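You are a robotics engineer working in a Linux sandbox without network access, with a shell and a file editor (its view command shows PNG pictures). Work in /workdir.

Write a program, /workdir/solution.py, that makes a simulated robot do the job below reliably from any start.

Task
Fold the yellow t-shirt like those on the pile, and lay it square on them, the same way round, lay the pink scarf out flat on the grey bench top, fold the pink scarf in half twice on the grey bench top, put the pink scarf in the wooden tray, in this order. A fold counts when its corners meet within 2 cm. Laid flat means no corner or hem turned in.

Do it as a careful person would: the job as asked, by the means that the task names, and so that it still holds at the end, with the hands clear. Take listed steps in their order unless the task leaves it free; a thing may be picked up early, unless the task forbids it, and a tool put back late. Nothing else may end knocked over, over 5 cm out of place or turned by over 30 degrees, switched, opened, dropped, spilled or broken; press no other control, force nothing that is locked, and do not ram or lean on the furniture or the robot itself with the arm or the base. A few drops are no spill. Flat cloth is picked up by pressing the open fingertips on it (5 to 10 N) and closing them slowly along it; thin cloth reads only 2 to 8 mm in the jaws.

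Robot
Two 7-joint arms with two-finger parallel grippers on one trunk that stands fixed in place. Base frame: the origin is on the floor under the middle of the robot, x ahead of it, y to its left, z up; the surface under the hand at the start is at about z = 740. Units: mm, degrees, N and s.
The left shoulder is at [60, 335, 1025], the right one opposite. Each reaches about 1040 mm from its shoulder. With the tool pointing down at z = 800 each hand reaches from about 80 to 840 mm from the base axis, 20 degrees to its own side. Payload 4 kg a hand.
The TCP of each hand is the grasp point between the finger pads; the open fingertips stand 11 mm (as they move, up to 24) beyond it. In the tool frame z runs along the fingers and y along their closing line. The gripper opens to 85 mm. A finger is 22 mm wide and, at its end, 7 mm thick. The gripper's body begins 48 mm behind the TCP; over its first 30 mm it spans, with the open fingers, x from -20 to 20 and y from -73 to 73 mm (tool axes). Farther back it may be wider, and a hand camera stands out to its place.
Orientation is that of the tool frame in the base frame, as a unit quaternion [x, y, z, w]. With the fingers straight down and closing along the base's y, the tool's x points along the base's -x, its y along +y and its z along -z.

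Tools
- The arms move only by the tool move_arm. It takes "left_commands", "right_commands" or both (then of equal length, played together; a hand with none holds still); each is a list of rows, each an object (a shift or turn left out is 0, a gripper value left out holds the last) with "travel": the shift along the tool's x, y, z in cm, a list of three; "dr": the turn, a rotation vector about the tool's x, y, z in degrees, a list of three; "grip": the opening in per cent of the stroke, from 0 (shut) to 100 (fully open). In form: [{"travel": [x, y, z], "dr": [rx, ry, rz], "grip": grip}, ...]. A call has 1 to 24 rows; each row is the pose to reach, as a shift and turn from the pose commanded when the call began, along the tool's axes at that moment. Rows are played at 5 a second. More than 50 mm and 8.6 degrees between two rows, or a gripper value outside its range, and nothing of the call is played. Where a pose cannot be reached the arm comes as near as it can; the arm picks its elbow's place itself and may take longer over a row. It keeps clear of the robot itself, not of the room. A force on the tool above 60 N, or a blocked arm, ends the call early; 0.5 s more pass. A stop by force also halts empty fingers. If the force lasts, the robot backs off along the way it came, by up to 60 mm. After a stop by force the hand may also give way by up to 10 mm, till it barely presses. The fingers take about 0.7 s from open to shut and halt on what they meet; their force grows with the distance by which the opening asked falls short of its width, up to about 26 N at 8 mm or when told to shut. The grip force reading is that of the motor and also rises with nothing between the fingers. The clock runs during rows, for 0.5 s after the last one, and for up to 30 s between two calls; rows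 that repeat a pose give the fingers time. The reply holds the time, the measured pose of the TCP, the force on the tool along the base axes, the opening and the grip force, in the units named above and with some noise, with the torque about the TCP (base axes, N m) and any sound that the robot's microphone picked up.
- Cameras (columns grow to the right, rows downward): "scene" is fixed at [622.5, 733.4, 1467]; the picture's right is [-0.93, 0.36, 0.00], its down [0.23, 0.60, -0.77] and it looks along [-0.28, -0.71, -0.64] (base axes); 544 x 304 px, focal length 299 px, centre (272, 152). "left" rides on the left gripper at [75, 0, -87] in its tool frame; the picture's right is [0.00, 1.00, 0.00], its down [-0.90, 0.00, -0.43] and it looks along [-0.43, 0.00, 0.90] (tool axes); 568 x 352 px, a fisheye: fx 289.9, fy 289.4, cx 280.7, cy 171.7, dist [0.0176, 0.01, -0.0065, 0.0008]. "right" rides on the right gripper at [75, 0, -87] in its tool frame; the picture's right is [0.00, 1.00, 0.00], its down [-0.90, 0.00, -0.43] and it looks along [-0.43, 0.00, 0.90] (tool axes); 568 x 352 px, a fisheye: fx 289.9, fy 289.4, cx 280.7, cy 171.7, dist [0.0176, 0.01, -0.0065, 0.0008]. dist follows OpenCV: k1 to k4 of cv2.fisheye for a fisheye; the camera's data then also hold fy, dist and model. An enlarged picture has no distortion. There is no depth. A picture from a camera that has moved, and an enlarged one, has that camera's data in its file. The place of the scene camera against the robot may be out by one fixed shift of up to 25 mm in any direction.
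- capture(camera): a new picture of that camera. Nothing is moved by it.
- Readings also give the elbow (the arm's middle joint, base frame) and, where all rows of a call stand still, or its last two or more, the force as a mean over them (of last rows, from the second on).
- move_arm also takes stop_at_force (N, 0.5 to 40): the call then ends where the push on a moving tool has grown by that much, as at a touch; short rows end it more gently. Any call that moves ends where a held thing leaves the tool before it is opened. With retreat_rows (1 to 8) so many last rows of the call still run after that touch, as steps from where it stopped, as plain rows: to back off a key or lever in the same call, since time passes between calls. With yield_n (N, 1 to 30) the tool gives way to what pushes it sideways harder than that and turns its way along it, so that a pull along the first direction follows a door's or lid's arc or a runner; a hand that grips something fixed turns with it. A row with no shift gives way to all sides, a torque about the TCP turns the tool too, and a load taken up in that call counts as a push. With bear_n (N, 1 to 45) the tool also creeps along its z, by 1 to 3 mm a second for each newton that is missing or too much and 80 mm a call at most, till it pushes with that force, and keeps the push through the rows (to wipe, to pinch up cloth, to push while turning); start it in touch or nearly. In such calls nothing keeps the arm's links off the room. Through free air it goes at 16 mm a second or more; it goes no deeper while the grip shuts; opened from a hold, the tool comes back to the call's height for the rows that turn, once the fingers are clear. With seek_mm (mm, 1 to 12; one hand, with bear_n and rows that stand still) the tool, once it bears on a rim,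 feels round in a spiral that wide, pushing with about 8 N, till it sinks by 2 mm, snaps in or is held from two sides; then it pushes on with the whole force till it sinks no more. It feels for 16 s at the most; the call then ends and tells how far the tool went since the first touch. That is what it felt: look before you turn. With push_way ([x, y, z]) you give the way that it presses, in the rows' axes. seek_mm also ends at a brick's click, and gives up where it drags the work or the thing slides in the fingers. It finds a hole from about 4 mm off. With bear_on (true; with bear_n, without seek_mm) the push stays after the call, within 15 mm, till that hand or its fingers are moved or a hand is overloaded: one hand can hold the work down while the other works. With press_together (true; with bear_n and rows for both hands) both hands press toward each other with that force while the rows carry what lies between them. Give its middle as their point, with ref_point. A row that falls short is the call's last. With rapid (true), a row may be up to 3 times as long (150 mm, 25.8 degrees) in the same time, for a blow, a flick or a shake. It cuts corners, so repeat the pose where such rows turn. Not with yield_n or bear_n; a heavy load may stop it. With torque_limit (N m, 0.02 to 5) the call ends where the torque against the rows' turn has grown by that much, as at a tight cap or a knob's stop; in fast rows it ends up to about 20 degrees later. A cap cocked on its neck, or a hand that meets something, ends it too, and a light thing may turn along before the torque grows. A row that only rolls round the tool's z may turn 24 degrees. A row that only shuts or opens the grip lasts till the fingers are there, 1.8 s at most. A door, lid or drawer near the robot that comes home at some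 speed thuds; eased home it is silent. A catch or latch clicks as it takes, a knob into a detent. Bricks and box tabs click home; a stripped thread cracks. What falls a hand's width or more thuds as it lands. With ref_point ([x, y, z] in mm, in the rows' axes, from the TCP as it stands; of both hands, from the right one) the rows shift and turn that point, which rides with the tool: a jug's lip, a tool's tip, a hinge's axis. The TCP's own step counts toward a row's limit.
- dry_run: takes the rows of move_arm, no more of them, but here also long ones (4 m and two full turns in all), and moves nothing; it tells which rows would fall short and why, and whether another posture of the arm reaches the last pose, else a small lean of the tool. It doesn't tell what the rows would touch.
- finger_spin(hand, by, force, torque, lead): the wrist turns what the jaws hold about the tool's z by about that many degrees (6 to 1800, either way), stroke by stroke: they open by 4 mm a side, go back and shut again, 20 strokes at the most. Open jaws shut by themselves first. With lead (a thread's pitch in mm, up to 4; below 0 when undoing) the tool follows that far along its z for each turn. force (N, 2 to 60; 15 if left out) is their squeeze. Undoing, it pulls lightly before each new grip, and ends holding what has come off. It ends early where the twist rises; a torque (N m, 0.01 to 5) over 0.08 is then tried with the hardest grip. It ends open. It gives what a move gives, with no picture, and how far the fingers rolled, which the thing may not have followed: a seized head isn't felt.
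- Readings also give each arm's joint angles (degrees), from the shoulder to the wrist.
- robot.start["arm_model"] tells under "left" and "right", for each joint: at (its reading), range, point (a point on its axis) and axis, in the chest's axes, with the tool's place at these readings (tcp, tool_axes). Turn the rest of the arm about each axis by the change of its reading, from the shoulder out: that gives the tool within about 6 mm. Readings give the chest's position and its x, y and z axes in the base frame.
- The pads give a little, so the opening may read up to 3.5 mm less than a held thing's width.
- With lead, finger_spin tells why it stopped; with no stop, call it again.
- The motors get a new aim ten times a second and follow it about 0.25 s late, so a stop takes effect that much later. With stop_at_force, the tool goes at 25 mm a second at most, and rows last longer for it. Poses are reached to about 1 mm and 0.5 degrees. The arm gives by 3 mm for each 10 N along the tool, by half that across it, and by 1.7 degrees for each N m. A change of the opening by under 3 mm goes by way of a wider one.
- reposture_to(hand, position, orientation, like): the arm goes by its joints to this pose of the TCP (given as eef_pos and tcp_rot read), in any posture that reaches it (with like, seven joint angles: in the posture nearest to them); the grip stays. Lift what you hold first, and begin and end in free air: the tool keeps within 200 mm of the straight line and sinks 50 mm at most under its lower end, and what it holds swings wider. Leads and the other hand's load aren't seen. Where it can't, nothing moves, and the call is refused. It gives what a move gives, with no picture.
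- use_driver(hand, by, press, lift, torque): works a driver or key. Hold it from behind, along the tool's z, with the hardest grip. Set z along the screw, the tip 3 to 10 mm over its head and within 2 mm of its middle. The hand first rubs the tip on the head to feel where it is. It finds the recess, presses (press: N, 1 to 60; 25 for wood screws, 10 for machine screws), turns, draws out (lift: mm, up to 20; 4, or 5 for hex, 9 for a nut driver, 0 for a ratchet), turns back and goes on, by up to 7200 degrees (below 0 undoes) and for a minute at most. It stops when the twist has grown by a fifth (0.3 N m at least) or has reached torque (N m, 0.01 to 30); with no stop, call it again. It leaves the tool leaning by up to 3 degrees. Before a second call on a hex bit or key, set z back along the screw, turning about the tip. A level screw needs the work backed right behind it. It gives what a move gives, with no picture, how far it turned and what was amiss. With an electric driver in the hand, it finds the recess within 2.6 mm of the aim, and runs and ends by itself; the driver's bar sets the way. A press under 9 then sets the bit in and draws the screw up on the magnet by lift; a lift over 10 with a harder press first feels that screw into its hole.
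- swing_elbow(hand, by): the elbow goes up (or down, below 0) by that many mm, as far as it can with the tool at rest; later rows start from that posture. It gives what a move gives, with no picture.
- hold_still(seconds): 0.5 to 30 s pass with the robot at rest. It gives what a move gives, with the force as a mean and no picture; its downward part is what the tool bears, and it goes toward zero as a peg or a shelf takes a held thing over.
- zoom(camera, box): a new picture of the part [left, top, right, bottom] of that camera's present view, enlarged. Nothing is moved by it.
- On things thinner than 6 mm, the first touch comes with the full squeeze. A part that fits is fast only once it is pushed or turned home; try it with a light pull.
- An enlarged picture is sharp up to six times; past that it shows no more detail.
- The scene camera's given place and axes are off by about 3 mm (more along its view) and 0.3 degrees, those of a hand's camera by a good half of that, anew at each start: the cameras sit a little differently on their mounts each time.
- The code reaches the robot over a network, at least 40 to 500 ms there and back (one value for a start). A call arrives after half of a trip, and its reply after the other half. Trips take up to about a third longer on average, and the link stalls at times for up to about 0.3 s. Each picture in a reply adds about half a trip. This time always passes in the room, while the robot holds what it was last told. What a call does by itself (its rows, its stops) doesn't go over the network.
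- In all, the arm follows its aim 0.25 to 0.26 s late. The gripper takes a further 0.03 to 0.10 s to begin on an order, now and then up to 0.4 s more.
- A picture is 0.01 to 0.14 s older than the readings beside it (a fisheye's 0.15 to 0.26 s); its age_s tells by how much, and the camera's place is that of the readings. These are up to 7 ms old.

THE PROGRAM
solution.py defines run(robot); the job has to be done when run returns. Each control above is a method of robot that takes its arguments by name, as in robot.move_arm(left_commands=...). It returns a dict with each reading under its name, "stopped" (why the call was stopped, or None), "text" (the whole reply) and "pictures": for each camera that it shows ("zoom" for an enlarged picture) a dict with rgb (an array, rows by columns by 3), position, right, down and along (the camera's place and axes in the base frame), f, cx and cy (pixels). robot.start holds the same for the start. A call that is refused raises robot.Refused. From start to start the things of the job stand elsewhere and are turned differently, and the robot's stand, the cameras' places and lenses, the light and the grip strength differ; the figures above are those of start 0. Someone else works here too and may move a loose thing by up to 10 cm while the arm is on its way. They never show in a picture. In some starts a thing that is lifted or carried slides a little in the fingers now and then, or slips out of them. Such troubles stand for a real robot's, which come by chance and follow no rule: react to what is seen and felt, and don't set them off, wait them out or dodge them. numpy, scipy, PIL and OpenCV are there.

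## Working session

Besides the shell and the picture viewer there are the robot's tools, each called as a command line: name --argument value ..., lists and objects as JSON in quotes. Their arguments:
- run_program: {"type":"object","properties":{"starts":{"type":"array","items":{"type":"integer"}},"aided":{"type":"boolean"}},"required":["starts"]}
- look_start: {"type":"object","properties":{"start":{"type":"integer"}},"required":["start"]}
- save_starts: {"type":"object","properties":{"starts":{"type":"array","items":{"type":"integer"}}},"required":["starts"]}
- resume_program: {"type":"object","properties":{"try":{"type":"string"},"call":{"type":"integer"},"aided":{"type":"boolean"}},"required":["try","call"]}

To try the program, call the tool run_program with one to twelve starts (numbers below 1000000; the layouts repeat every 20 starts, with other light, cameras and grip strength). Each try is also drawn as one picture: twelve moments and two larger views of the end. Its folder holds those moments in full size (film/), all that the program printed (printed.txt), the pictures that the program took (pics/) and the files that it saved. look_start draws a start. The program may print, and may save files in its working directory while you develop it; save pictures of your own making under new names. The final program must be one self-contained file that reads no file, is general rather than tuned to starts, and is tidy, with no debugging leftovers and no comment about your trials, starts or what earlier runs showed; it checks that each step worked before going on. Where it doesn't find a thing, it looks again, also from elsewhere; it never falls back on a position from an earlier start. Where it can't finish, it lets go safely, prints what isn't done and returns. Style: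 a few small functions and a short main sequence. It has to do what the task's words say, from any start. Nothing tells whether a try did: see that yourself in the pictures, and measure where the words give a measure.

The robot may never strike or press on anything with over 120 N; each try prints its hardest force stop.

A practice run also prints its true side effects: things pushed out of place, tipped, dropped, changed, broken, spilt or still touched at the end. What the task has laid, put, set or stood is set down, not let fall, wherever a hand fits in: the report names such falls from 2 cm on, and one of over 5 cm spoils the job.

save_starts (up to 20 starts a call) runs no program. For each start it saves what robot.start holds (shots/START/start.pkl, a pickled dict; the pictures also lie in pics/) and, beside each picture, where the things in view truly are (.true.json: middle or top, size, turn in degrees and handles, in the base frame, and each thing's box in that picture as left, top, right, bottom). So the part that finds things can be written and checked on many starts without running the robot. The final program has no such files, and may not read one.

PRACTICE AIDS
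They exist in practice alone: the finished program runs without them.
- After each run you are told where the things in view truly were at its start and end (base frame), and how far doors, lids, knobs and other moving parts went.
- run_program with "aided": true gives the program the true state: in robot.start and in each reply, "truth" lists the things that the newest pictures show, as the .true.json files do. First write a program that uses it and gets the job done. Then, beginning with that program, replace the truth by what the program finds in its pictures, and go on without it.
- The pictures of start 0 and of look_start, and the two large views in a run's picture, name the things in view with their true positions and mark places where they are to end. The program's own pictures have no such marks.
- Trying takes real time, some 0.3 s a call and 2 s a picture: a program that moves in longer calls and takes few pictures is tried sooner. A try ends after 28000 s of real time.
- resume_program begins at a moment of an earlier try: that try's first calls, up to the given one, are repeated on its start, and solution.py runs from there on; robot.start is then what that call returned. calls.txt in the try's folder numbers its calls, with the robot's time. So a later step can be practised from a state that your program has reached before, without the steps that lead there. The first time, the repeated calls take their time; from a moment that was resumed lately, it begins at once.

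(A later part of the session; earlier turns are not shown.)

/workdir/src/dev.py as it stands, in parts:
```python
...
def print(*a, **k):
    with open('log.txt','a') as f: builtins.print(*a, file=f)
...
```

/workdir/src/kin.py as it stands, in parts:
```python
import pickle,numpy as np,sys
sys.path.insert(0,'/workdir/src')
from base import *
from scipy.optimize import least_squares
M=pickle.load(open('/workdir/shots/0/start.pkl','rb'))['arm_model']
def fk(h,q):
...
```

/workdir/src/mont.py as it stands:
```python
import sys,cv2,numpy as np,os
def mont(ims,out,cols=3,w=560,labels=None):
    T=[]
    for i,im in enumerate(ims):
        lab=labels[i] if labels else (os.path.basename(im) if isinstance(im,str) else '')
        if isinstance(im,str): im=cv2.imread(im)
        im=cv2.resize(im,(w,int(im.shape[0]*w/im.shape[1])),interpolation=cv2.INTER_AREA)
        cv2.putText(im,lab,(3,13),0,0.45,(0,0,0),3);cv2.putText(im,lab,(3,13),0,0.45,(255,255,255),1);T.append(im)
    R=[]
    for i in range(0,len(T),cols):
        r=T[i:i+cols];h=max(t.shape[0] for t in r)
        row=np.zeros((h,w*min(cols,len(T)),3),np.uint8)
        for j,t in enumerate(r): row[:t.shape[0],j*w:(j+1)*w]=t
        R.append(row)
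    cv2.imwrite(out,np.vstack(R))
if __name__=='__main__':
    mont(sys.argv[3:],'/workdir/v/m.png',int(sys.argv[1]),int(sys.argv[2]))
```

View /workdir/start0/pics/000_scene.png

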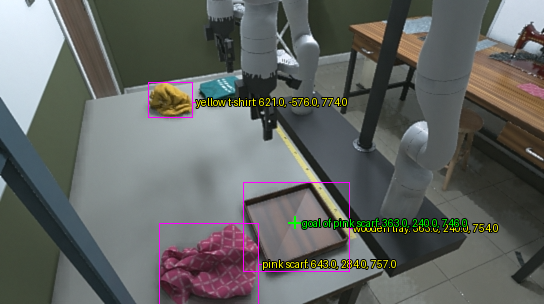

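```bash
cd /workdir; ls runs/007_start5/pics v; cat runs/006_start4/log.txt; python3 src/mont.py 3 520 runs/004_start4/pics/023_zoom.png runs/006_start4/pics/041_zoom.png $(ls runs/007_start5/pics/*zoom.png | tail -1) runs/006_start4/pics/034_scene.png runs/004_start4/pics/018_scene.png start0/pics/000_right.png
```

```text
runs/007_start5/pics:
023_zoom.json
023_zoom.png
024_scene.json
024_scene.png
033_scene.json
033_scene.png
039_right.json
039_right.png
040_zoom.json
040_zoom.png

v:
m.png
starts0.png
starts1.png
starts2.png
starts3.png
/workdir/runs/006_start4 Tue Dec 22 14:08:01 2026
   truth {'own_corners': [[609, 13, 749], [594, -300, 751], [284, -367, 741], [287, 70, 749]], 'neck': [351, -135, 742], 'lies_open': 0.76, 'top_z': 768}
press     331/57.8 | l [597, -6, 764] e[0.0, -1.2, 3.0] F[-1.5, 0.4, 4.8] w40.5 g0.6 | r [581, -282, 764] e[-1.4, 0.2, 3.0] F[-0.9, -1.2, 3.9] w40.5 g1.0
shut      341/59.3 | l [598, -8, 766] e[0.6, -2.7, 4.4] F[-1.3, 0.5, 7.1] w3.1 g26.5 | r [581, -282, 766] e[-1.1, 0.2, 4.7] F[-0.4, 0.3, 8.4] w3.8 g26.0
up        360/62.8 | l [622, -66, 1270] e[2.0, -1.3, -0.1] F[-0.3, -0.4, -0.3] w3.1 g27.3 | r [620, -315, 1271] e[0.2, 0.3, 0.7] F[0.3, 0.0, -0.4] w3.2 g26.7
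taut      371/65.1 | l [621, -39, 1269] e[0.0, 0.0, 0.0] F[0.2, -2.2, -0.8] w3.1 g26.6 | r [621, -341, 1270] e[0.0, 0.0, 0.0] F[0.2, 1.3, -0.4] w3.2 g26.4 stopped in row 5 (right hand): the force on the tool changed by as much as was asked; the commanded pose now lies on the row's line, as far along as the tool got
295.7
   truth {'own_corners': [[628, -31, 1256], [628, -357, 1252], [659, -369, 920], [649, -39, 919]], 'neck': [631, -200, 859], 'lies_open': 0.11, 'top_z': 1270}
laid      403/71.5 | l [300, -42, 772] e[0.4, 0.6, -0.1] F[-0.1, -1.2, 1.1] w3.1 g27.1 | r [301, -339, 773] e[1.1, -1.3, 1.4] F[0.0, 1.5, 1.9] w3.2 g27.2
open      413/74.0 | l [282, -42, 850] e[1.6, 0.2, 0.0] F[0.6, 0.3, 0.3] w40.2 g0.0 | r [280, -338, 850] e[0.0, -0.4, 0.1] F[0.0, -0.1, -0.5] w40.6 g0.1
look      416/78.1 | l [447, 291, 1103] e[-3.3, 0.7, 3.3] F[0.0, 0.8, -0.8] w85.1 g0.0 | r [449, -158, 1298] e[-0.9, 1.7, -2.2] F[-0.1, -1.2, -0.5] w85.4 g0.1
   truth {'own_corners': [[276, -28, 752], [264, -319, 761], [578, -438, 755], [607, 14, 758]], 'neck': [675, -209, 746], 'lies_open': 0.96, 'top_z': 762}
   truth {'own_corners': [[276, -28, 752], [264, -319, 761], [578, -438, 755], [607, 14, 758]], 'neck': [675, -209, 746], 'lies_open': 0.96, 'top_z': 762}
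Tue Dec 22 14:09:41 2026
```

View /workdir/v/m.png

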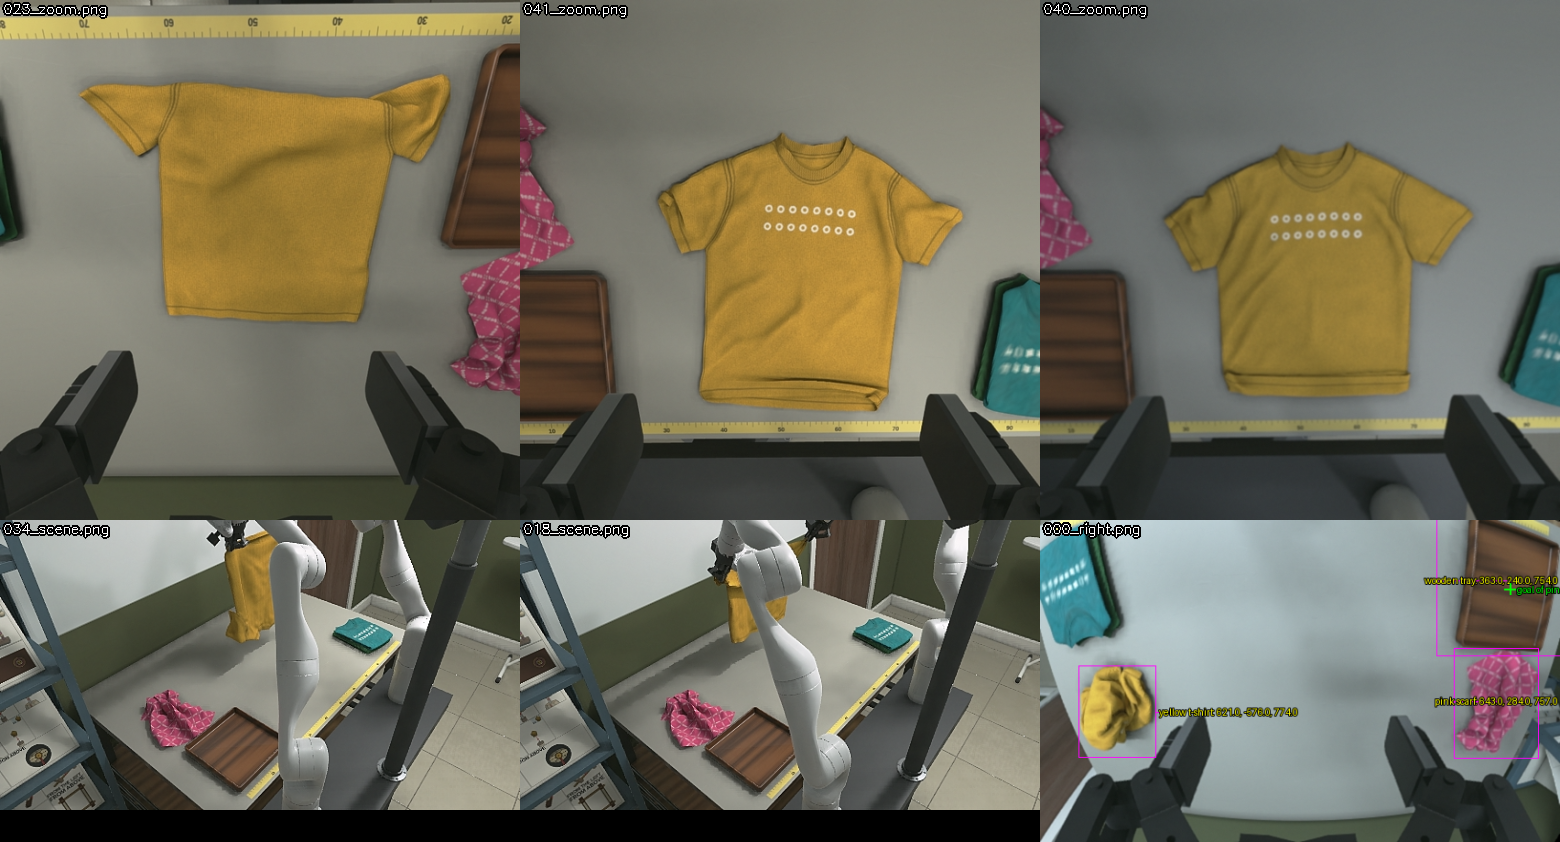

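```bash
cd /workdir
cat > src/m.py <<'E'
import cv2
import numpy as np
from scipy.spatial.transform import Rotation as Rot

HANDS = ("left", "right")
SIDE = {"left": 1, "right": -1}
SHOULDER = {"left": np.array([60.0, 335.0, 1025.0]), "right": np.array([60.0, -335.0, 1025.0])}
UPPER_ARM, FOREARM, HAND, FINGERTIP = 421.0, 314.0, 334.0, 24.0
BENCH = 740.0
DOWN = Rot.from_quat([1, 0, 0, 0])
norm = np.linalg.norm


# ---------------------------------------------------------------- geometry

def vec(*parts):
    return np.hstack(parts).astype(float)


def unit(v):
    return np.asarray(v, float) / (norm(v) + 1e-9)


def left_of(v):
    return vec(-v[1], v[0])


def bearing(v):
    return np.degrees(np.arctan2(v[1], v[0]))


def heading(degrees):
    return vec(np.cos(np.radians(degrees)), np.sin(np.radians(degrees)))


def wrap(angle, period=360):
    return (angle + period / 2) % period - period / 2


# ---------------------------------------------------------------- moving

def attitude(pose):
    """A pose is x, y, z of the shut fingertips, yaw, the fingers' lean toward x and y, and the opening."""
    return Rot.from_rotvec([pose[5], -pose[4], 0], degrees=True) * Rot.from_euler("z", pose[3], degrees=True) * DOWN


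def tcp(pose):
    return pose[:3] - attitude(pose).apply([0, 0, FINGERTIP])


def lowest_at(pose, z):
    """The pose, raised or lowered so that the lowest corner of the fingers is at height z."""
    wide, short = pose[6] / 2 + 7, 13 * (max(pose[6] - 14, 0) / 71) ** 2.15
    corners = attitude(pose).apply([[x, y, -short] for x in (-11, 11) for y in (-wide, wide)])
    return vec(pose[:2], z - corners[:, 2].min(), pose[3:])


def within_reach(hand, pose):
    """The pose, with the fingers leaning as far as the arm needs to get there."""
    pose = pose.copy()
    out = unit((pose[:3] - SHOULDER[hand])[:2])
    for _ in range(85):
        along = attitude(pose).apply([0, 0, 1])
        wrist = pose[:3] - HAND * along - SHOULDER[hand]
        d = norm(wrist)
        if d < 262:
            pose[4:6] -= out
            continue
        if d < UPPER_ARM + FOREARM - 18:
            slope = np.arcsin(wrist[2] / d) - np.arccos(np.clip((d * d + FOREARM**2 - UPPER_ARM**2) / (2 * d * FOREARM), -1, 1))
            if along @ vec(np.cos(slope) * unit(wrist[:2]), np.sin(slope)) > np.cos(np.radians(108)):
                break
        pose[4:6] += out
    return pose


class Arms:
    """Moves the hands through poses given in the base frame."""

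    def __init__(self, robot):
        self.robot, self.last = robot, dict(robot.start)
        self.pose = {h: self.measured(h, -100 * SIDE[h] * np.sign(self.last[h + "_joint angles"][6])) for h in HANDS}

    def measured(self, hand, yaw_near):
        turn = Rot.from_quat(self.last[hand + "_tcp_rot"])
        along = turn.apply([0, 0, 1])
        lean = unit(along[:2]) * np.degrees(np.arccos(np.clip(-along[2], -1, 1)))
        yaw = bearing((Rot.from_rotvec([-lean[1], lean[0], 0], degrees=True) * turn).apply([1, 0, 0]))
        return vec(self.last[hand + "_eef_pos"] + FINGERTIP * along, yaw_near + wrap(yaw - yaw_near), lean, self.last[hand + "_width"])

    def at(self, hand, xy=None, z=None, yaw=None, lean=None, gap=None):
        pose = self.pose[hand].copy()
        for part, value in ((slice(0, 2), xy), (2, z), (3, yaw), (slice(4, 6), lean), (6, gap)):
            if value is not None:
                pose[part] = value
        return pose

    def rows(self, hand, poses):
        start, back = tcp(self.pose[hand]), attitude(self.pose[hand]).inv()
        return [{"travel": (back.apply(tcp(p) - start) / 10).tolist(), "dr": (back * attitude(p)).as_rotvec(degrees=True).tolist(),
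                 "grip": float(np.clip(p[6] / 0.85, 0, 100))} for p in poses]

    def plan(self, goals, step, turn):
        path = {h: [self.pose[h]] for goal in goals for h in goal}
        for goal in goals:
            ends = {h: within_reach(h, goal[h]) if h in goal else path[h][-1] for h in path}
            fewest = max(int(max(norm((ends[h] - path[h][-1])[:3]) / step, norm((ends[h] - path[h][-1])[3:6]) / turn)) for h in path) + 1
            for n in range(fewest, fewest + 40):
                legs = {h: [within_reach(h, vec(p[:6], ends[h][6])) for p in np.linspace(path[h][-1], ends[h], n + 1)[1:]] for h in path}
                if all(np.degrees((attitude(a).inv() * attitude(b)).magnitude()) <= turn for h in path for a, b in zip(path[h][-1:] + legs[h], legs[h])):
                    break
            else:
                legs = {h: list(np.linspace(path[h][-1], ends[h], 2 * fewest + 1)[1:]) for h in path}
            for h in path:
                path[h] += legs[h]
        return path

    def move(self, *goals, step=45.0, **options):
        """Goes through the goals, each a pose by hand. Tells whether it got to the end."""
        rapid = step > 46
        path = self.plan(goals, step, 25 if rapid else 8.4)
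        for first in range(1, max(map(len, path.values())), 24):
            part = {h: poses[first:first + 24] for h, poses in path.items()}
            commands = {h + "_commands": self.rows(h, poses) for h, poses in part.items()}
            self.last.update(self.robot.move_arm(**commands, **options, **({"rapid": True} if rapid else {})))
            now = {h: self.measured(h, poses[len(poses) // 2][3]) for h, poses in part.items()}
            short = self.last["stopped"] or any(norm((now[h] - part[h][-1])[:3]) > 25 for h in part)
            for h, poses in part.items():
                self.pose[h] = vec(now[h][:6], poses[-1][6]) if short else poses[-1]
            if short:
                return False
        return True
E
cat > src/v.py <<'E'


# ---------------------------------------------------------------- seeing

HUES = {"yellow": (43, 13, 0.5), "pink": (335, 22, 0.22), "teal": (183, 22, 0.4), "brown": (16, 14, 0.25)}
BENCH_X = (238, 985)


def project(camera, points):
    d = np.asarray(points, float) - camera["position"]
    x, y, z = d @ camera["right"], d @ camera["down"], d @ camera["along"]
    if camera.get("model") == "fisheye":
        r = np.hypot(x, y) + 1e-9
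        angle = np.arctan2(r, z)
        scale = angle * np.polyval([*camera["dist"][::-1], 1], angle**2) / r
    else:
        scale = 1 / np.maximum(z, 1e-3)
    return np.stack([camera["cx"] + camera["f"] * x * scale, camera["cy"] + camera.get("fy", camera["f"]) * y * scale], -1)


def disc(radius):
    return cv2.getStructuringElement(cv2.MORPH_ELLIPSE, (2 * radius + 1,) * 2)


class TopView:
    """A picture redrawn from above on a level plane, 1 mm to the pixel; columns run along x and rows along y."""

    def __init__(self, camera, y, z=BENCH + 3, span=420):
        self.origin = vec(BENCH_X[0], round(y) - span)
        ys, xs = np.mgrid[:2 * span, :BENCH_X[1] - BENCH_X[0]]
        where = project(camera, np.dstack([xs + self.origin[0], ys + self.origin[1], np.full(xs.shape, z)])).astype(np.float32)
        rgb = cv2.remap(np.asarray(camera["rgb"], np.float32), where, None, cv2.INTER_LINEAR)
        self.seen = rgb.max(2) > 0
        pale = rgb[(rgb.min(2) > 0.62 * rgb.max(2)) & (rgb.min(2) > 55)]
        self.rgb = rgb / (np.median(pale, 0) if len(pale) else np.float32(128))
        self.hue, self.saturation, self.value = cv2.split(cv2.cvtColor(cv2.GaussianBlur(self.rgb, (0, 0), 1), cv2.COLOR_RGB2HSV))

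    def coloured(self, colour):
        hue, spread, saturation = HUES[colour]
        return ((abs(wrap(self.hue - hue)) < spread) & (self.saturation > saturation) & (self.value > 0.2)).astype(np.uint8)

    def outline(self, colour):
        """The outline of the largest patch of that colour, in the base frame; None if there is none."""
        mask = cv2.morphologyEx(cv2.morphologyEx(self.coloured(colour), cv2.MORPH_CLOSE, disc(3)), cv2.MORPH_OPEN, disc(2))
        patch = max(cv2.findContours(mask, cv2.RETR_EXTERNAL, cv2.CHAIN_APPROX_NONE)[0], key=cv2.contourArea, default=None)
        return None if patch is None or cv2.contourArea(patch) < 5000 else patch[:, 0] + self.origin


def rectangle(outline, near=0.0):
    """Middle, bearing (the side nearest to the given one) and size of the tightest rectangle round an outline."""
    middle, _, angle = cv2.minAreaRect(np.float32(outline))
    angle = near + wrap(angle - near, 90)
    return vec(middle), angle, vec(np.ptp(outline @ heading(angle)), np.ptp(outline @ heading(angle + 90)))
E
cat > src/tools.py <<'E'
import sys,json,glob,os,pickle,time
sys.path.insert(0,'/workdir/src')
exec(open('/workdir/src/m.py').read()+open('/workdir/src/v.py').read())
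from mont import mont
def load(p):
    c={k:(np.array(v) if isinstance(v,list) else v) for k,v in json.load(open(p[:-4]+'.json')).items()}
    c['rgb']=cv2.imread(p)[...,::-1].copy(); return c
def ortho(c,x0,x1,y0,y1,z=743,res=1.0,grid=True,lines=(),pts=()):
    """far side up, robot's left at left"""
    X,Y=np.mgrid[x1:x0:-res,y1:y0:-res]; uv=project(c,np.stack([X,Y,X*0+z],-1)).astype(np.float32)
    im=cv2.remap(c['rgb'],uv[...,0],uv[...,1],cv2.INTER_CUBIC)[...,::-1].copy()
    px=lambda p:np.int32(np.round(np.stack([(y1-np.asarray(p)[...,1])/res,(x1-np.asarray(p)[...,0])/res],-1)))
    if grid:
        for x in range(int(np.ceil(x0/100))*100,int(x1),100):
            cv2.putText(im,str(x),(0,int((x1-x)/res)+4),0,.35,(0,0,255))
            for y in range(int(np.ceil(y0/100))*100,int(y1),100):
                cv2.circle(im,tuple(px((x,y)).tolist()),1,(0,0,255),-1); cv2.putText(im,str(y),(int((y1-y)/res)-12,im.shape[0]-3),0,.35,(0,0,255))
    C=[(255,0,0),(0,255,0),(0,0,255),(255,0,255),(255,255,0)]
    for i,l in enumerate(lines):
        if l is not None: cv2.polylines(im,[px(l)],True,C[i%5],1)
    for i,p in enumerate(pts): cv2.circle(im,tuple(px(np.asarray(p)[:2]).tolist()),4,C[i%5],1)
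    return im
E
cat > /tmp/t.py <<'E'
exec(open('/workdir/src/tools.py').read())
ims=[]
for s in range(20):
    d=pickle.load(open(f'/workdir/shots/{s}/start.pkl','rb'))
    row=f'{s:2d}'
    for cam in ('scene','left','right'):
        t=time.time(); V=TopView(d['pictures'][cam],0,770,900); 
        row+=' | '+cam[0]
        for col in HUES:
            o=V.outline(col)
            if o is not None:
                m,a,sz=rectangle(o); row+=f' {col[0]}({m[0]:.0f},{m[1]:.0f})'+(f'{a:.0f}°' if col=='teal' else '')+f'{cv2.contourArea(np.float32(o))/1000:.0f}'
    print(row)
print(time.time()-t)
E
python3 /tmp/t.py
```

```text
 0 | s y(636,-563)38 p(619,319)38 t(413,-574)12°20 | l p(606,255)39 b(381,238)44 | r y(624,-587)33 p(605,249)43 t(358,-617)11°36 b(360,230)58
 1 | s y(627,-559)28 p(613,259)41 t(367,-570)-3°33 b(367,234)58 | l p(606,254)37 b(431,238)22 | r y(626,-593)34 p(610,246)42 t(401,-591)-0°20 b(409,190)32
 2 | s y(622,-675)36 p(613,216)38 t(365,-675)4°31 | l p(605,150)31 b(362,118)54 | r y(610,-679)27 p(635,130)33 t(372,-695)3°25 b(385,31)26
 3 | s y(628,-566)22 p(632,244)42 t(387,-612)-1°35 b(392,200)55 | l p(606,254)35 b(433,239)21 | r y(620,-586)32 p(606,246)43 t(373,-622)-1°29 b(400,193)36
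 4 | s y(607,-558)36 p(595,323)41 t(338,-557)-6°35 b(349,266)49 | l p(610,266)39 b(422,242)26 | r y(622,-586)33 p(621,261)40 t(378,-594)-7°24 b(400,175)29
 5 | s y(613,-590)20 p(612,214)44 t(375,-632)-15°35 b(373,179)47 | l p(606,257)38 b(431,241)23 | r y(622,-583)31 p(615,262)41 t(386,-620)-15°30 b(396,181)33
 6 | s y(658,-561)22 p(620,322)38 t(378,-549)11°29 | l p(605,256)38 b(425,239)23 | r y(626,-594)34 p(638,238)34 t(367,-591)11°28 b(391,145)20
 7 | s y(636,-596)39 p(624,307)39 t(296,-546)-26°5 b(942,346)6 | l y(629,-482)6 p(607,251)36 b(385,236)42 | r y(635,-613)38 p(634,240)35 t(404,-556)10°13 b(413,159)19
 8 | s y(621,-290)24 p(625,536)45 t(381,-284)-10°38 b(381,468)58 | l p(608,562)39 b(375,516)46 | r y(612,-293)27 p(605,545)44 t(366,-267)-9°37 b(789,-673)80
 9 | s y(626,-571)25 p(627,259)46 t(388,-549)-2°37 b(379,225)61 | l y(622,-472)5 p(605,260)36 b(381,239)42 | r y(624,-590)33 p(603,243)43 t(377,-565)0°37 b(360,224)56
10 | s y(621,-579)25 p(613,258)44 t(349,-572)-3°36 b(340,226)37 | l p(612,264)38 b(444,239)11 | r y(625,-585)33 p(607,244)42 t(389,-573)-5°19 b(410,199)33
11 | s y(627,-559)31 p(628,304)38 t(428,-595)17°14 | l p(605,257)37 b(382,240)42 | r y(620,-586)32 p(616,252)38 t(362,-628)14°33 b(384,157)29
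12 | s y(627,-569)21 p(625,243)43 t(394,-523)11°36 b(384,199)57 | l p(606,257)38 b(431,240)22 | r y(622,-582)31 p(621,260)40 t(378,-514)10°27 b(388,166)31
13 | s y(627,-543)30 p(619,310)37 t(354,-545)6°36 | l y(618,-477)5 p(602,250)34 b(383,236)40 | r y(622,-584)31 p(646,176)7 t(417,-575)-13°10 b(812,-822)23
14 | s y(625,-563)33 p(603,295)39 t(345,-560)10°28 b(358,264)51 | l p(606,255)37 b(431,238)22 | r y(628,-591)35 p(625,263)39 t(400,-583)13°14 b(408,173)24
15 | s y(615,-573)21 p(615,256)46 t(351,-629)7°37 b(368,211)61 | l y(631,-492)9 p(605,252)35 b(383,238)42 | r y(629,-596)35 p(642,245)36 t(383,-625)7°22 b(778,-826)32
16 | s y(632,-528)43 p(601,375)39 t(357,-437)-10°30 b(824,-782)43 | l p(612,369)38 b(428,350)16 | r y(628,-494)35 p(607,355)44 t(371,-441)-11°35 b(360,310)38
17 | s y(630,-641)46 p(620,299)40 t(392,-557)-8°23 b(914,294)11 | l p(607,261)39 b(376,239)46 | r y(622,-584)31 p(608,250)43 t(392,-541)-11°27 b(394,187)36
18 | s y(609,-585)25 p(601,284)38 t(363,-591)6°33 b(294,265)10 | l p(610,265)39 b(421,241)27 | r y(619,-582)30 p(608,249)42 t(374,-613)5°33 b(391,183)36
19 | s y(610,-477)24 p(602,377)41 t(357,-477)12°36 b(356,326)53 | l p(609,359)39 b(395,334)38 | r y(629,-495)35 p(608,350)45 t(364,-493)14°35 b(361,319)42
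0.30350303649902344
```

```bash
cd /workdir; python3 - <<'E'
s=open('src/v.py').read()
s=s.replace("return None if patch is None or cv2.contourArea(patch) < 5000 else patch[:, 0] + self.origin",
"return None if patch is None or cv2.contourArea(patch) < 5000 else evenly(cv2.approxPolyDP(patch, 1, True)[:, 0] + self.origin)")
s+='''

def evenly(polygon):
    """Points every 3 mm along a polygon, anticlockwise."""
    ring = np.vstack([polygon, polygon[:1]])[::1 if cv2.contourArea(np.float32(polygon), True) > 0 else -1]
    run = vec(0, np.cumsum(norm(np.diff(ring, axis=0), axis=1)))
    return np.stack([np.interp(np.arange(0, run[-1], 3), run, axis) for axis in ring.T], 1)


def chords(outline, back, ahead):
    d = np.roll(outline, -ahead, 0) - np.roll(outline, back, 0)
    return d / (norm(d, axis=1, keepdims=True) + 1e-9)


def corners(outline, least=40, legs=10):
    """Place, outward bearing and bend of each outer corner of an outline, the sharpest first."""
    before, after = bearing(chords(outline, legs, 0).T), bearing(chords(outline, 0, legs).T)
    bend = wrap(after - before)
    peaks = np.flatnonzero((bend == maximum_filter1d(bend, 2 * legs + 1, mode="wrap")) & (bend > least))
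    return sorted((Corner(outline[i], before[i] + bend[i] / 2 - 90, bend[i]) for i in peaks), key=lambda corner: -corner.bend)


def placed(points, origin, angle):
    return np.asarray(points, float) @ np.array([heading(angle), heading(angle + 90)]) + origin


def fit(polygon, outline):
    """Lays a polygon along as much of an outline as it can: the share of it that matches, its origin and its bearing."""
    shape, tangents = evenly(polygon), chords(outline, 2, 2)
    tree = cKDTree(np.hstack([outline, 14 * tangents]))
    best = (0, outline.mean(0), 0)
    for seen, own in itertools.product(corners(outline)[:9], corners(shape, 70)):
        angle = seen.out - own.out
        origin = seen.xy - placed(own.xy, 0, angle)
        for slack in (45, 35, 25, 18, 14, 12, 12):
            points = placed(shape[::3], origin, angle)
            distance, i = tree.query(np.hstack([points, 14 * chords(points, 1, 1)]))
            weight, (tx, ty) = np.exp(-(distance / slack) ** 2), tangents[i].T
            rows = np.stack([-ty, tx, ((points - origin) * tangents[i]).sum(1) / 200], 1)
            misses = ((outline[i] - points) * rows[:, :2]).sum(1)
            change = np.linalg.solve(rows.T * weight @ rows + 0.3 * np.eye(3), rows.T * weight @ misses)
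            origin, angle = origin + change[:2], angle + np.degrees(change[2] / 200)
        best = max(best, (weight.mean(), origin, wrap(angle)), key=lambda found: found[0])
    return best


HALF_SHIRT = np.array([[0, 158], [255, 158], [252, 197], [328, 245], [396, 135], [438, 52], [420, 20]], float)
SHIRT = np.vstack([HALF_SHIRT, HALF_SHIRT[::-1] * [1, -1]])
'''
s=s.replace('BENCH_X = (238, 985)','BENCH_X = (238, 985)\nCorner = namedtuple("Corner", "xy out bend")')
open('src/v.py','w').write(s)
s=open('src/m.py').read()
s=s.replace("import cv2\nimport numpy as np\n","import itertools\nfrom collections import namedtuple\n\nimport cv2\nimport numpy as np\nfrom scipy.ndimage import maximum_filter1d\nfrom scipy.spatial import cKDTree\n")
open('src/m.py','w').write(s)
E
cat > /tmp/t.py <<'E'
exec(open('/workdir/src/tools.py').read())
ims=[];L=[]
for p in sorted(glob.glob('/workdir/runs/00[467]*/pics/*zoom.png')):
    c=load(p); t=time.time(); V=TopView(c,c['position'][1]); o=V.outline('yellow')
    if o is None: continue
    sc,org,a=fit(SHIRT,o); t=time.time()-t
    y=c['position'][1]
    ims.append(ortho(c,220,820,y-330,y+330,res=1.7,lines=[placed(SHIRT,org,a)],pts=[k.xy for k in corners(o)])); L.append(p.split('/')[3]+' %.2f %.1fs'%(sc,t))
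mont(ims,'/workdir/v/m.png',4,388,L)
E
python3 /tmp/t.py
```

```text
(no output)
```

View /workdir/v/m.png

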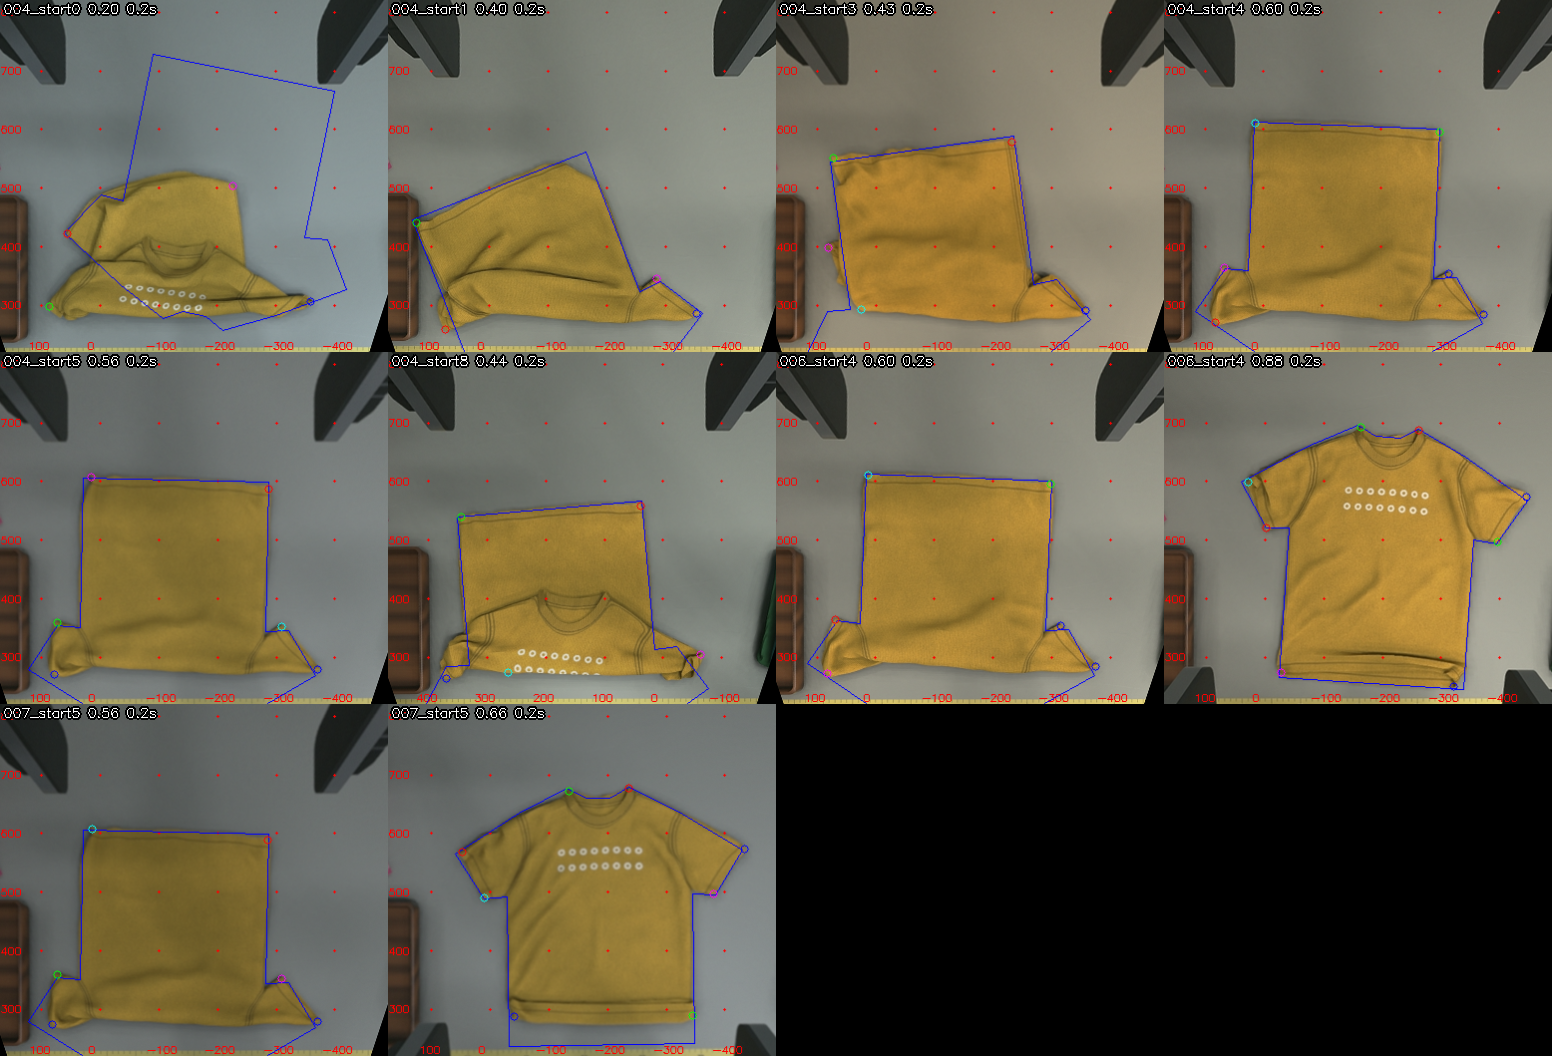

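```bash
cd /workdir; python3 - <<'E'
s=open('src/v.py').read()
s=s.replace("""    return sorted((Corner(outline[i], before[i] + bend[i] / 2 - 90, bend[i]) for i in peaks), key=lambda corner: -corner.bend)
""","""    found = []
    for i in peaks[np.argsort(-bend[peaks])]:
        out, near = before[i] + bend[i] / 2 - 90, np.roll(outline, legs // 2 - i, 0)[:legs + 1]
        found.append(Corner(near[np.argmax(near @ heading(out))], wrap(out), bend[i]))
    return found
""")
open('src/v.py','w').write(s)
E
cat > src/h.py <<'E'


# ---------------------------------------------------------------- handling cloth

FAST = 110.0
BITE = 45.0


def other(hand):
    return HANDS[hand == "left"]


def look(arms, xy, height=540, hand=None, z=BENCH + 3, alone=False):
    """Looks down on a place with one hand's camera; the other hand moves out of the picture."""
    hand = hand or HANDS[int(xy[1] < 0)]
    goal = {hand: arms.at(hand, (max(xy[0] - 60, 400), xy[1]), BENCH + height, 0, (15, 0), 85)}
    if not alone:
        idle = other(hand)
        goal[idle] = arms.at(idle, (450, SIDE[idle] * np.clip(SIDE[idle] * xy[1] + 420, 120, 480)), 1040, 0, 0, 85)
    arms.move({h: arms.at(h, z=max(arms.pose[h][2], BENCH + 130)) for h in goal}, goal, goal, step=FAST)
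    return TopView(arms.robot.zoom(camera=hand, box=[130, 0, 430, 260])["pictures"]["zoom"], xy[1], z)


def jaws(arms, hand, xy, closing, yaw_near=None, lean=0, gap=BITE):
    """The pose with the open fingers over a place, closing along the given bearing."""
    yaw_near = SIDE[hand] * 15 if yaw_near is None else yaw_near
    return within_reach(hand, arms.at(hand, xy, BENCH, yaw_near + wrap(closing - 90 - yaw_near, 180), lean, gap))


def jaws_at_corner(arms, hand, corner, depth=20):
    return jaws(arms, hand, corner.xy - depth * heading(corner.out), corner.out)


def pinch(arms, poses, floor=BENCH, above=110):
    """Presses the open fingertips on the cloth and shuts them."""
    arms.move({h: lowest_at(p, floor + above) for h, p in poses.items()}, {h: lowest_at(p, floor + 45) for h, p in poses.items()}, step=FAST)
    arms.move(*({h: lowest_at(p, floor + z) for h, p in poses.items()} for z in (20, 9, 3, 0, -1.5)))
    log(arms, 'press', poses)
    for _ in range(3):
        lacking = {h: 7 - arms.last[h + "_force"][2] for h in poses}
        if max(map(abs, lacking.values())) < 3:
            break
        arms.move({h: arms.at(h, z=arms.pose[h][2] - lacking[h] / 3) for h in poses})
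        log(arms, 'press', poses)
    arms.move({h: arms.at(h, gap=0) for h in poses})
    log(arms, 'shut', poses)


def release(arms, hands=HANDS, gap=55):
    arms.move({h: arms.at(h, gap=gap) for h in hands}, {h: arms.at(h, z=arms.pose[h][2] + 60, gap=gap) for h in hands})
    log(arms, 'released', hands)


def span(arms):
    return norm((arms.pose["left"] - arms.pose["right"])[:2])


def facing(arms):
    return wrap(bearing(arms.pose["left"] - arms.pose["right"]) - 90)


def middle(arms):
    return (arms.pose["left"] + arms.pose["right"])[:2] / 2


def abreast(arms, origin, face, ahead, height, width=None, lean=0, gap=None):
    """Both hands side by side, facing along a bearing, so far ahead of a point and so high above the bench."""
    half, turn = (width or span(arms)) / 2 * heading(face + 90), wrap(face - facing(arms))
    return {h: arms.at(h, origin + ahead * heading(face) + SIDE[h] * half, BENCH + height, arms.pose[h][3] + turn, lean, gap) for h in HANDS}


def stretch(arms, most):
    """Draws the hands apart till the cloth between them is taut, and gives a width that is just short of that."""
    arms.move(abreast(arms, middle(arms), facing(arms), 0, arms.pose["left"][2] - BENCH, most), step=8, stop_at_force=1.5)
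    log(arms, 'taut %d' % span(arms))
    return span(arms) - 6
E
cat > src/dev.py <<'E'


import pickle, os, json, glob, builtins, time
T0 = time.time()
START = int(os.getcwd().split('start')[1].split('_')[0]) if 'start' in os.getcwd() else 0
def print(*a, **k):
    with open('log.txt','a') as f: builtins.print(*a, file=f)
def log(A, n, hands=HANDS, joints=False):
    L = A.last
    M = {h: A.measured(h, A.pose[h][3]) for h in hands}
    print('%-9s %.0f/%.1f'%(n, time.time()-T0, L['clock']), *[f"| {h[0]} {np.round(M[h][:6]).astype(int).tolist()} e{norm((M[h]-A.pose[h])[:3]):.0f} " + (f"q{np.round(L[h+'_joint angles']).astype(int).tolist()} ez{L[h+'_elbow'][2]:.0f}" if joints else f"F{np.round(L[h+'_force']).astype(int).tolist()} w{L[h+'_width']}") for h in hands])
TRUTH = {}
class Spy:
    def __init__(s, r): s.r = r; s.start = r.start; s.Refused = r.Refused; s.n = 0
    def __getattr__(s, name):
        def call(**k):
            r = getattr(s.r, name)(**k); s.n += 1
            if name == 'move_arm':
                extra=[l[:170] for l in r['text'].split('\n') if not l.startswith(('left_','right_','clock','chest')) and 'joints allow' not in l and 'as much as was asked' not in l and l.strip()]
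                if extra: print('   !', s.n, *extra)
            elif name in ('zoom','capture'):
                print('   pic', s.n, name, k.get('camera'))
                for t in r.get('truth',[]):
                    d = {k: t.get(k) for k in ('own_corners','neck','lies_open','top_z') if k in t}
                    if d and TRUTH.get(t['name']) != d: print('   truth', t['name'][:4], str(d).replace('.0,',',').replace('.0]',']').replace("'",''))
                    TRUTH[t['name']] = d
            return r
        return call
E
cat > src/e8.py <<'E'


def survey(robot, colour):
    seen = [o for c in ('left','right') if (o := TopView(robot.start['pictures'][c], 0, 765, 900).outline(colour)) is not None]
    return max(seen, key=lambda o: cv2.contourArea(np.float32(o)))

def run(robot):
    robot = Spy(robot); A = Arms(robot); k = START % 12; print(time.ctime())
    heap, pile, scarf = (survey(robot, c) for c in ('yellow','teal','pink'))
    y0 = float(np.clip(0, pile[:,1].max()+210, scarf[:,1].min()-260)); print('y0', y0)
    V = look(A, (500, heap.mean(0)[1]), 500, z=781); pile = rectangle(V.outline('teal')); print('pile', pile)
    o = look(A, heap.mean(0), 400).outline('yellow')
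    c = corners(o)[0]; print(corners(o)[:3])
    pinch(A, {'right': jaws_at_corner(A, 'right', c, 15)}, above=170)
    R = lambda x,y,z: {'right': A.at('right',(x,y0+y),z,0,0)}
    A.move({'right':A.at('right',z=1000), 'left':A.at('left',(450,y0+480),1100)}, R(560,100,1260)); log(A,'up')
    A.move(R(560,-100,980), R(600,-300,820)); log(A,'strip')
    o = look(A, (570,y0+100), 380, 'left', alone=True).outline('yellow')
    c = max(corners(o), key=lambda c: norm(c.xy-A.pose['right'][:2])); print(c, norm(c.xy-A.pose['right'][:2]))
    if k >= 6:
        t = np.array(TRUTH['yellow t-shirt']['own_corners'][3][:2]); c = min(corners(o), key=lambda c: norm(c.xy-t)); print('cuff', c, norm(c.xy-t))
    pinch(A, {'left': jaws_at_corner(A, 'left', c, 15)})
    g = abreast(A, vec(0,y0), 0, 520, 430, span(A)-20)
    for h in HANDS: g[h][3] = 0
    A.move({h:A.at(h,z=900) for h in HANDS}, g); log(A,'up')
    w = stretch(A, 540)
    A.move(*(abreast(A, vec(0,y0), 0, x, z, w) for x,z in ((370,400),(370,340),(600,110),(790,45),(820,6)))); log(A,'laid')
    release(A)
    for it in range(3):
        V = look(A, (540,y0)); o = V.outline('yellow'); sc, org, ang = fit(SHIRT, o); print('fit', sc, org, ang)
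        if sc > 0.8 and abs(ang) < 30: break
        if it == 2: return
        K = placed(SHIRT[[0,-1,3,-4]], org, ang); C = [min(corners(o), key=lambda c: norm(c.xy-p)) for p in K]; d = [norm(c.xy-p) for c,p in zip(C,K)]; print(np.round(d))
        i,j,_ = min(((0,1,0),(0,2,25),(1,3,25)), key=lambda q: max(d[q[0]],d[q[1]])+q[2])
        two = sorted((C[i],C[j]), key=lambda c:-c.xy[1])
        if j == 1 and C[0].xy[1]-C[1].xy[1] > -60: two = C[:2]
        if norm(two[0].xy-two[1].xy) < 220: return
        pinch(A, {h: jaws_at_corner(A, h, c) for h,c in zip(HANDS,two)})
        A.move({h:A.at(h,z=900) for h in HANDS}, abreast(A, vec(0,y0), 0, 560, 470, span(A)-15)); log(A,'up')
        w = stretch(A, 400)
        A.move(*(abreast(A, vec(0,y0), 0, x, z, w) for x,z in (((820,460),(800,400),(540,120),(340,40),(315,4)) if j==1 else ((380,460),(390,400),(650,120),(800,45),(830,6))))); log(A,'laid')
        release(A)
    # side folds
    s = 1 if y0 < 0 else -1
    near, far = placed([[15,92*s],[400,92*s]], org, ang)
    hn = HANDS[int(s<0)]; hf = other(hn)
    pinch(A, {hn: jaws(A,hn,near,ang+90), hf: jaws(A,hf,far,ang+90)})
    w = span(A)+3; f = 65*s; O = vec(490,y0); L = [0,35][k%2]; ln = -L*heading(f)
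    A.move({h:A.at(h,z=860) for h in HANDS}, abreast(A,O,f,100,335,w)); log(A,'hang'); robot.capture(camera='scene')
    end = {h: lowest_at(vec(p[:6],30), BENCH+4) for h,p in abreast(A,O,f,70,0,w,ln).items()}
    for p in end.values(): p[6]=0
    A.move(abreast(A,O,f,-70,165,w), abreast(A,O,f,-145,130,w), abreast(A,O,f,-85,148,w,ln/2), abreast(A,O,f,0,90,w,ln), abreast(A,O,f,50,35,w,ln), end, step=30); log(A,'folded')
    release(A, gap=55 if L==0 else 30)
    o = look(A, (500,y0)).outline('yellow'); m, a, size = rectangle(o, -25*s); print('strip', m, a, size)
    if not (150 < size[1] < 260): return
    along, across = (o-m) @ heading(a), (o-m) @ heading(a+90); crease = size[0]/2-225; band = across[abs(along-crease) < 20]
    lean = 25*heading(a-90)
    pinch(A, {'left': jaws(A,'left',placed([crease,band.max()-12],m,a),a,a-90,lean), 'right': jaws(A,'right',placed([crease,band.min()+16],m,a),a,a-90)}, BENCH+2)
    def both(*a, **kw):
        g = abreast(A, *a, **kw); g['left'][4:6] = 25*heading(a[1]-90); return g
    P, f, _ = pile
    A.move(both(middle(A),facing(A),0,120), both(middle(A),facing(A),0,270)); log(A,'hang'); robot.capture(camera='scene')
    A.move(both(P,f,130,270)); log(A,'over',joints=True); robot.capture(camera='scene')
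    A.move(both(P,f,125,228), both(P,f,70,215), both(P,f,-60,85), {h: lowest_at(within_reach(h,p),788) for h,p in both(P,f,-93,55).items()}, step=30); log(A,'on pile'); log(A,'on pile',joints=True)
    release(A)
    o = look(A, P, 420, z=795).outline('yellow'); print('packet', rectangle(o), 'pile', pile); print(time.ctime())
E
cat > b.sh <<'E'
#!/bin/bash
cd /workdir; cat src/m.py src/v.py src/dev.py src/h.py "${@/#/src/}" > solution.py; python3 -c "import ast;ast.parse(open('solution.py').read())"
E
chmod +x b.sh; ./b.sh e8.py
cat > src/fake.py <<'E'
"""kinematic stand-in: checks row limits and code paths; pictures come from a list"""
import numpy as np, pickle, sys, os
from scipy.spatial.transform import Rotation as Rot
class Fake:
    class Refused(Exception): pass
    def __init__(s, start, pics):
        s.start = pickle.load(open(f'/workdir/shots/{start}/start.pkl','rb')); s.st = {k:v for k,v in s.start.items() if k!='pictures'}; s.pics = list(pics); s.st['text']=''; s.st['stopped']=None
    def move_arm(s, left_commands=None, right_commands=None, rapid=False, **k):
        for h,c in (('left',left_commands),('right',right_commands)):
            if not c: continue
            assert len(c)<=24
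            R=Rot.from_quat(s.st[h+'_tcp_rot']); p=np.array(s.st[h+'_eef_pos']); t0=np.zeros(3); r0=Rot.identity()
            for row in c:
                t=np.array(row['travel'])*10; r=Rot.from_rotvec(row['dr'],degrees=True)
                assert np.linalg.norm(t-t0)<=(150 if rapid else 50) and np.degrees((r0.inv()*r).magnitude())<=(25.8 if rapid else 8.6),(h,t-t0)
                t0,r0=t,r
            s.st[h+'_eef_pos']=(p+R.apply(t)).tolist(); s.st[h+'_tcp_rot']=(R*r).as_quat().tolist(); s.st[h+'_width']=max(3.,row['grip']*.85); s.st[h+'_force']=[0,0,7]; n=len(c)
        s.st['clock']+=n*.2+.7
        return dict(s.st)
    def zoom(s, camera, box): return {'pictures':{'zoom':s.pics.pop(0) if len(s.pics)>1 else s.pics[0]}}
    def capture(s, camera): return {'pictures':{camera:s.start['pictures'][camera]}}
E
cat > /tmp/t.py <<'E'
exec(open('/workdir/src/tools.py').read())
from fake import Fake
os.chdir('/tmp'); os.system('rm -f log.txt')
st=pickle.load(open('/workdir/shots/0/start.pkl','rb'))['pictures']['right']
R='/workdir/runs/'
pics=[st,st,load(R+'004_start4/pics/010_left.png'),load(R+'004_start4/pics/023_zoom.png'),load(R+'006_start4/pics/041_zoom.png')]
exec(open('/workdir/solution.py').read().replace('if not (150 < size[1] < 260): return',''))
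run(Fake(0,pics))
E
python3 /tmp/t.py; cut -c1-170 /tmp/log.txt | grep -v -e press -e pic
```

```text
Tue Dec 22 14:50:08 2026
y0 -108.9062289828992
pile (array([ 357.85403442, -605.17767334]), 10.802994728088379, array([210.95180311, 183.5802203 ]))
[Corner(xy=array([ 543.20737096, -490.49718819]), out=np.float64(129.54756824976477), bend=np.float64(64.83041856926164)), Corner(xy=array([ 754., -730.]), out=np.float64
shut      2/8.5 | r [553, -502, 736, 40, 0, 0] e0 F[0, 0, 7] w3.0
up        2/13.0 | l [450, 371, 1100, 0, 0, 0] e0 F[0, 0, 7] w85.0 | r [560, -9, 1260, 0, 19, 13] e0 F[0, 0, 7] w3.0
strip     2/16.5 | l [450, 371, 1100, 0, 0, 0] e0 F[0, 0, 7] w85.0 | r [600, -409, 820, 0, 0, 0] e0 F[0, 0, 7] w3.0
Corner(xy=array([508.75178598, -68.49880935]), out=np.float64(132.41047830389732), bend=np.float64(68.72529853574079)) 352.4250954522978
shut      3/22.5 | l [519, -80, 736, 42, 0, 0] e0 F[0, 0, 7] w3.0
up        3/25.4 | l [520, 51, 1170, 0, 4, -3] e0 F[0, 0, 7] w3.0 | r [520, -268, 1170, 0, 0, 0] e0 F[0, 0, 7] w3.0
taut 540  3/28.9 | l [520, 161, 1170, 0, 2, -1] e0 F[0, 0, 7] w3.0 | r [520, -379, 1170, 0, 0, 0] e0 F[0, 0, 7] w3.0
laid      3/33.8 | l [820, 158, 746, 0, 12, -3] e0 F[0, 0, 7] w3.0 | r [820, -376, 746, 0, 8, 0] e0 F[0, 0, 7] w3.0
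released  3/35.1 | l [820, 158, 806, 0, 13, -3] e0 F[0, 0, 7] w54.99999999999999 | r [820, -376, 806, 0, 10, -1] e0 F[0, 0, 7] w54.99999999999999
fit 0.5983408282482862 [ 606.88955414 -141.98083184] 177.6903971306707
[ 5.  3. 15. 41.]
shut      3/41.9 | l [595, 1, 736, -52, 0, 0] e0 F[0, 0, 7] w3.0 | r [581, -286, 736, 45, 0, 0] e0 F[0, 0, 7] w3.0
up        3/44.8 | l [560, 27, 1210, -49, 13, -8] e0 F[0, 0, 7] w3.0 | r [560, -245, 1210, 48, 8, 1] e0 F[0, 0, 7] w3.0
taut 400  3/47.1 | l [560, 91, 1210, -49, 11, -5] e0 F[0, 0, 7] w3.0 | r [560, -309, 1210, 48, 8, 0] e0 F[0, 0, 7] w3.0
laid      3/52.4 | l [315, 88, 744, -49, 0, 0] e0 F[0, 0, 7] w3.0 | r [315, -306, 744, 48, 0, 0] e0 F[0, 0, 7] w3.0
released  3/53.7 | l [315, 88, 804, -49, 0, 0] e0 F[0, 0, 7] w54.99999999999999 | r [315, -306, 804, 48, 0, 0] e0 F[0, 0, 7] w54.99999999999999
fit 0.882313229629787 [ 255.99002073 -181.30564226] -3.818690156726575
shut      3/60.3 | l [277, -91, 736, -4, 0, 0] e0 F[0, 0, 7] w3.0 | r [661, -116, 736, -4, 0, 0] e0 F[0, 0, 7] w3.0
hang      3/63.0 | l [356, 64, 1075, -25, 0, 0] e0 F[0, 0, 7] w3.0 | r [708, -100, 1075, -25, 13, 5] e0 F[0, 0, 7] w3.0
folded    3/68.5 | l [344, 37, 743, -25, 0, 0] e0 F[0, 0, 7] w3.0 | r [695, -127, 743, -25, 0, 0] e0 F[0, 0, 7] w3.0
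released  3/69.8 | l [344, 37, 803, -25, 0, 0] e0 F[0, 0, 7] w54.99999999999999 | r [695, -127, 803, -25, 0, 0] e0 F[0, 0, 7] w54.99999999999999
strip [ 472.72930908 -201.09317017] -3.7313690185546875 [435.4587504 475.543287 ]
shut      3/76.4 | l [475, -52, 743, -94, -2, -25] e0 F[0, 0, 7] w3.0 | r [457, -336, 738, -94, 0, 0] e0 F[0, 0, 7] w3.0
hang      3/78.5 | l [475, -52, 1010, -94, -2, -25] e0 F[0, 0, 7] w3.0 | r [457, -336, 1010, -94, 0, 0] e0 F[0, 0, 7] w3.0
over      3/81.0 | l [459, -441, 1010, -79, 11, -37] e0 q[-1, 16, -33, 87, 9, 80, 147] ez1432 | r [512, -721, 1010, -79, 0, 0] e0 q[-11, 17, -46, 85, 12, 83, 145] ez1430
on pile   3/84.3 | l [240, -483, 793, -79, 5, -25] e0 F[0, 0, 7] w3.0 | r [293, -763, 788, -79, 0, 0] e0 F[0, 0, 7] w3.0
on pile   3/84.3 | l [240, -483, 793, -79, 5, -25] e0 q[-1, 16, -33, 87, 9, 80, 147] ez1432 | r [293, -763, 788, -79, 0, 0] e0 q[-11, 17, -46, 85, 12, 83, 145] ez1430
released  3/85.6 | l [240, -483, 853, -79, 5, -25] e0 F[0, 0, 7] w54.99999999999999 | r [293, -763, 848, -79, 0, 0] e0 F[0, 0, 7] w54.99999999999999
packet (array([ 471.01385498, -304.98623657]), 0.0, array([401.9723351 , 237.97246154])) pile (array([ 357.85403442, -605.17767334]), 10.802994728088379, array([210.95180
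Tue Dec 22 14:50:12 2026
```

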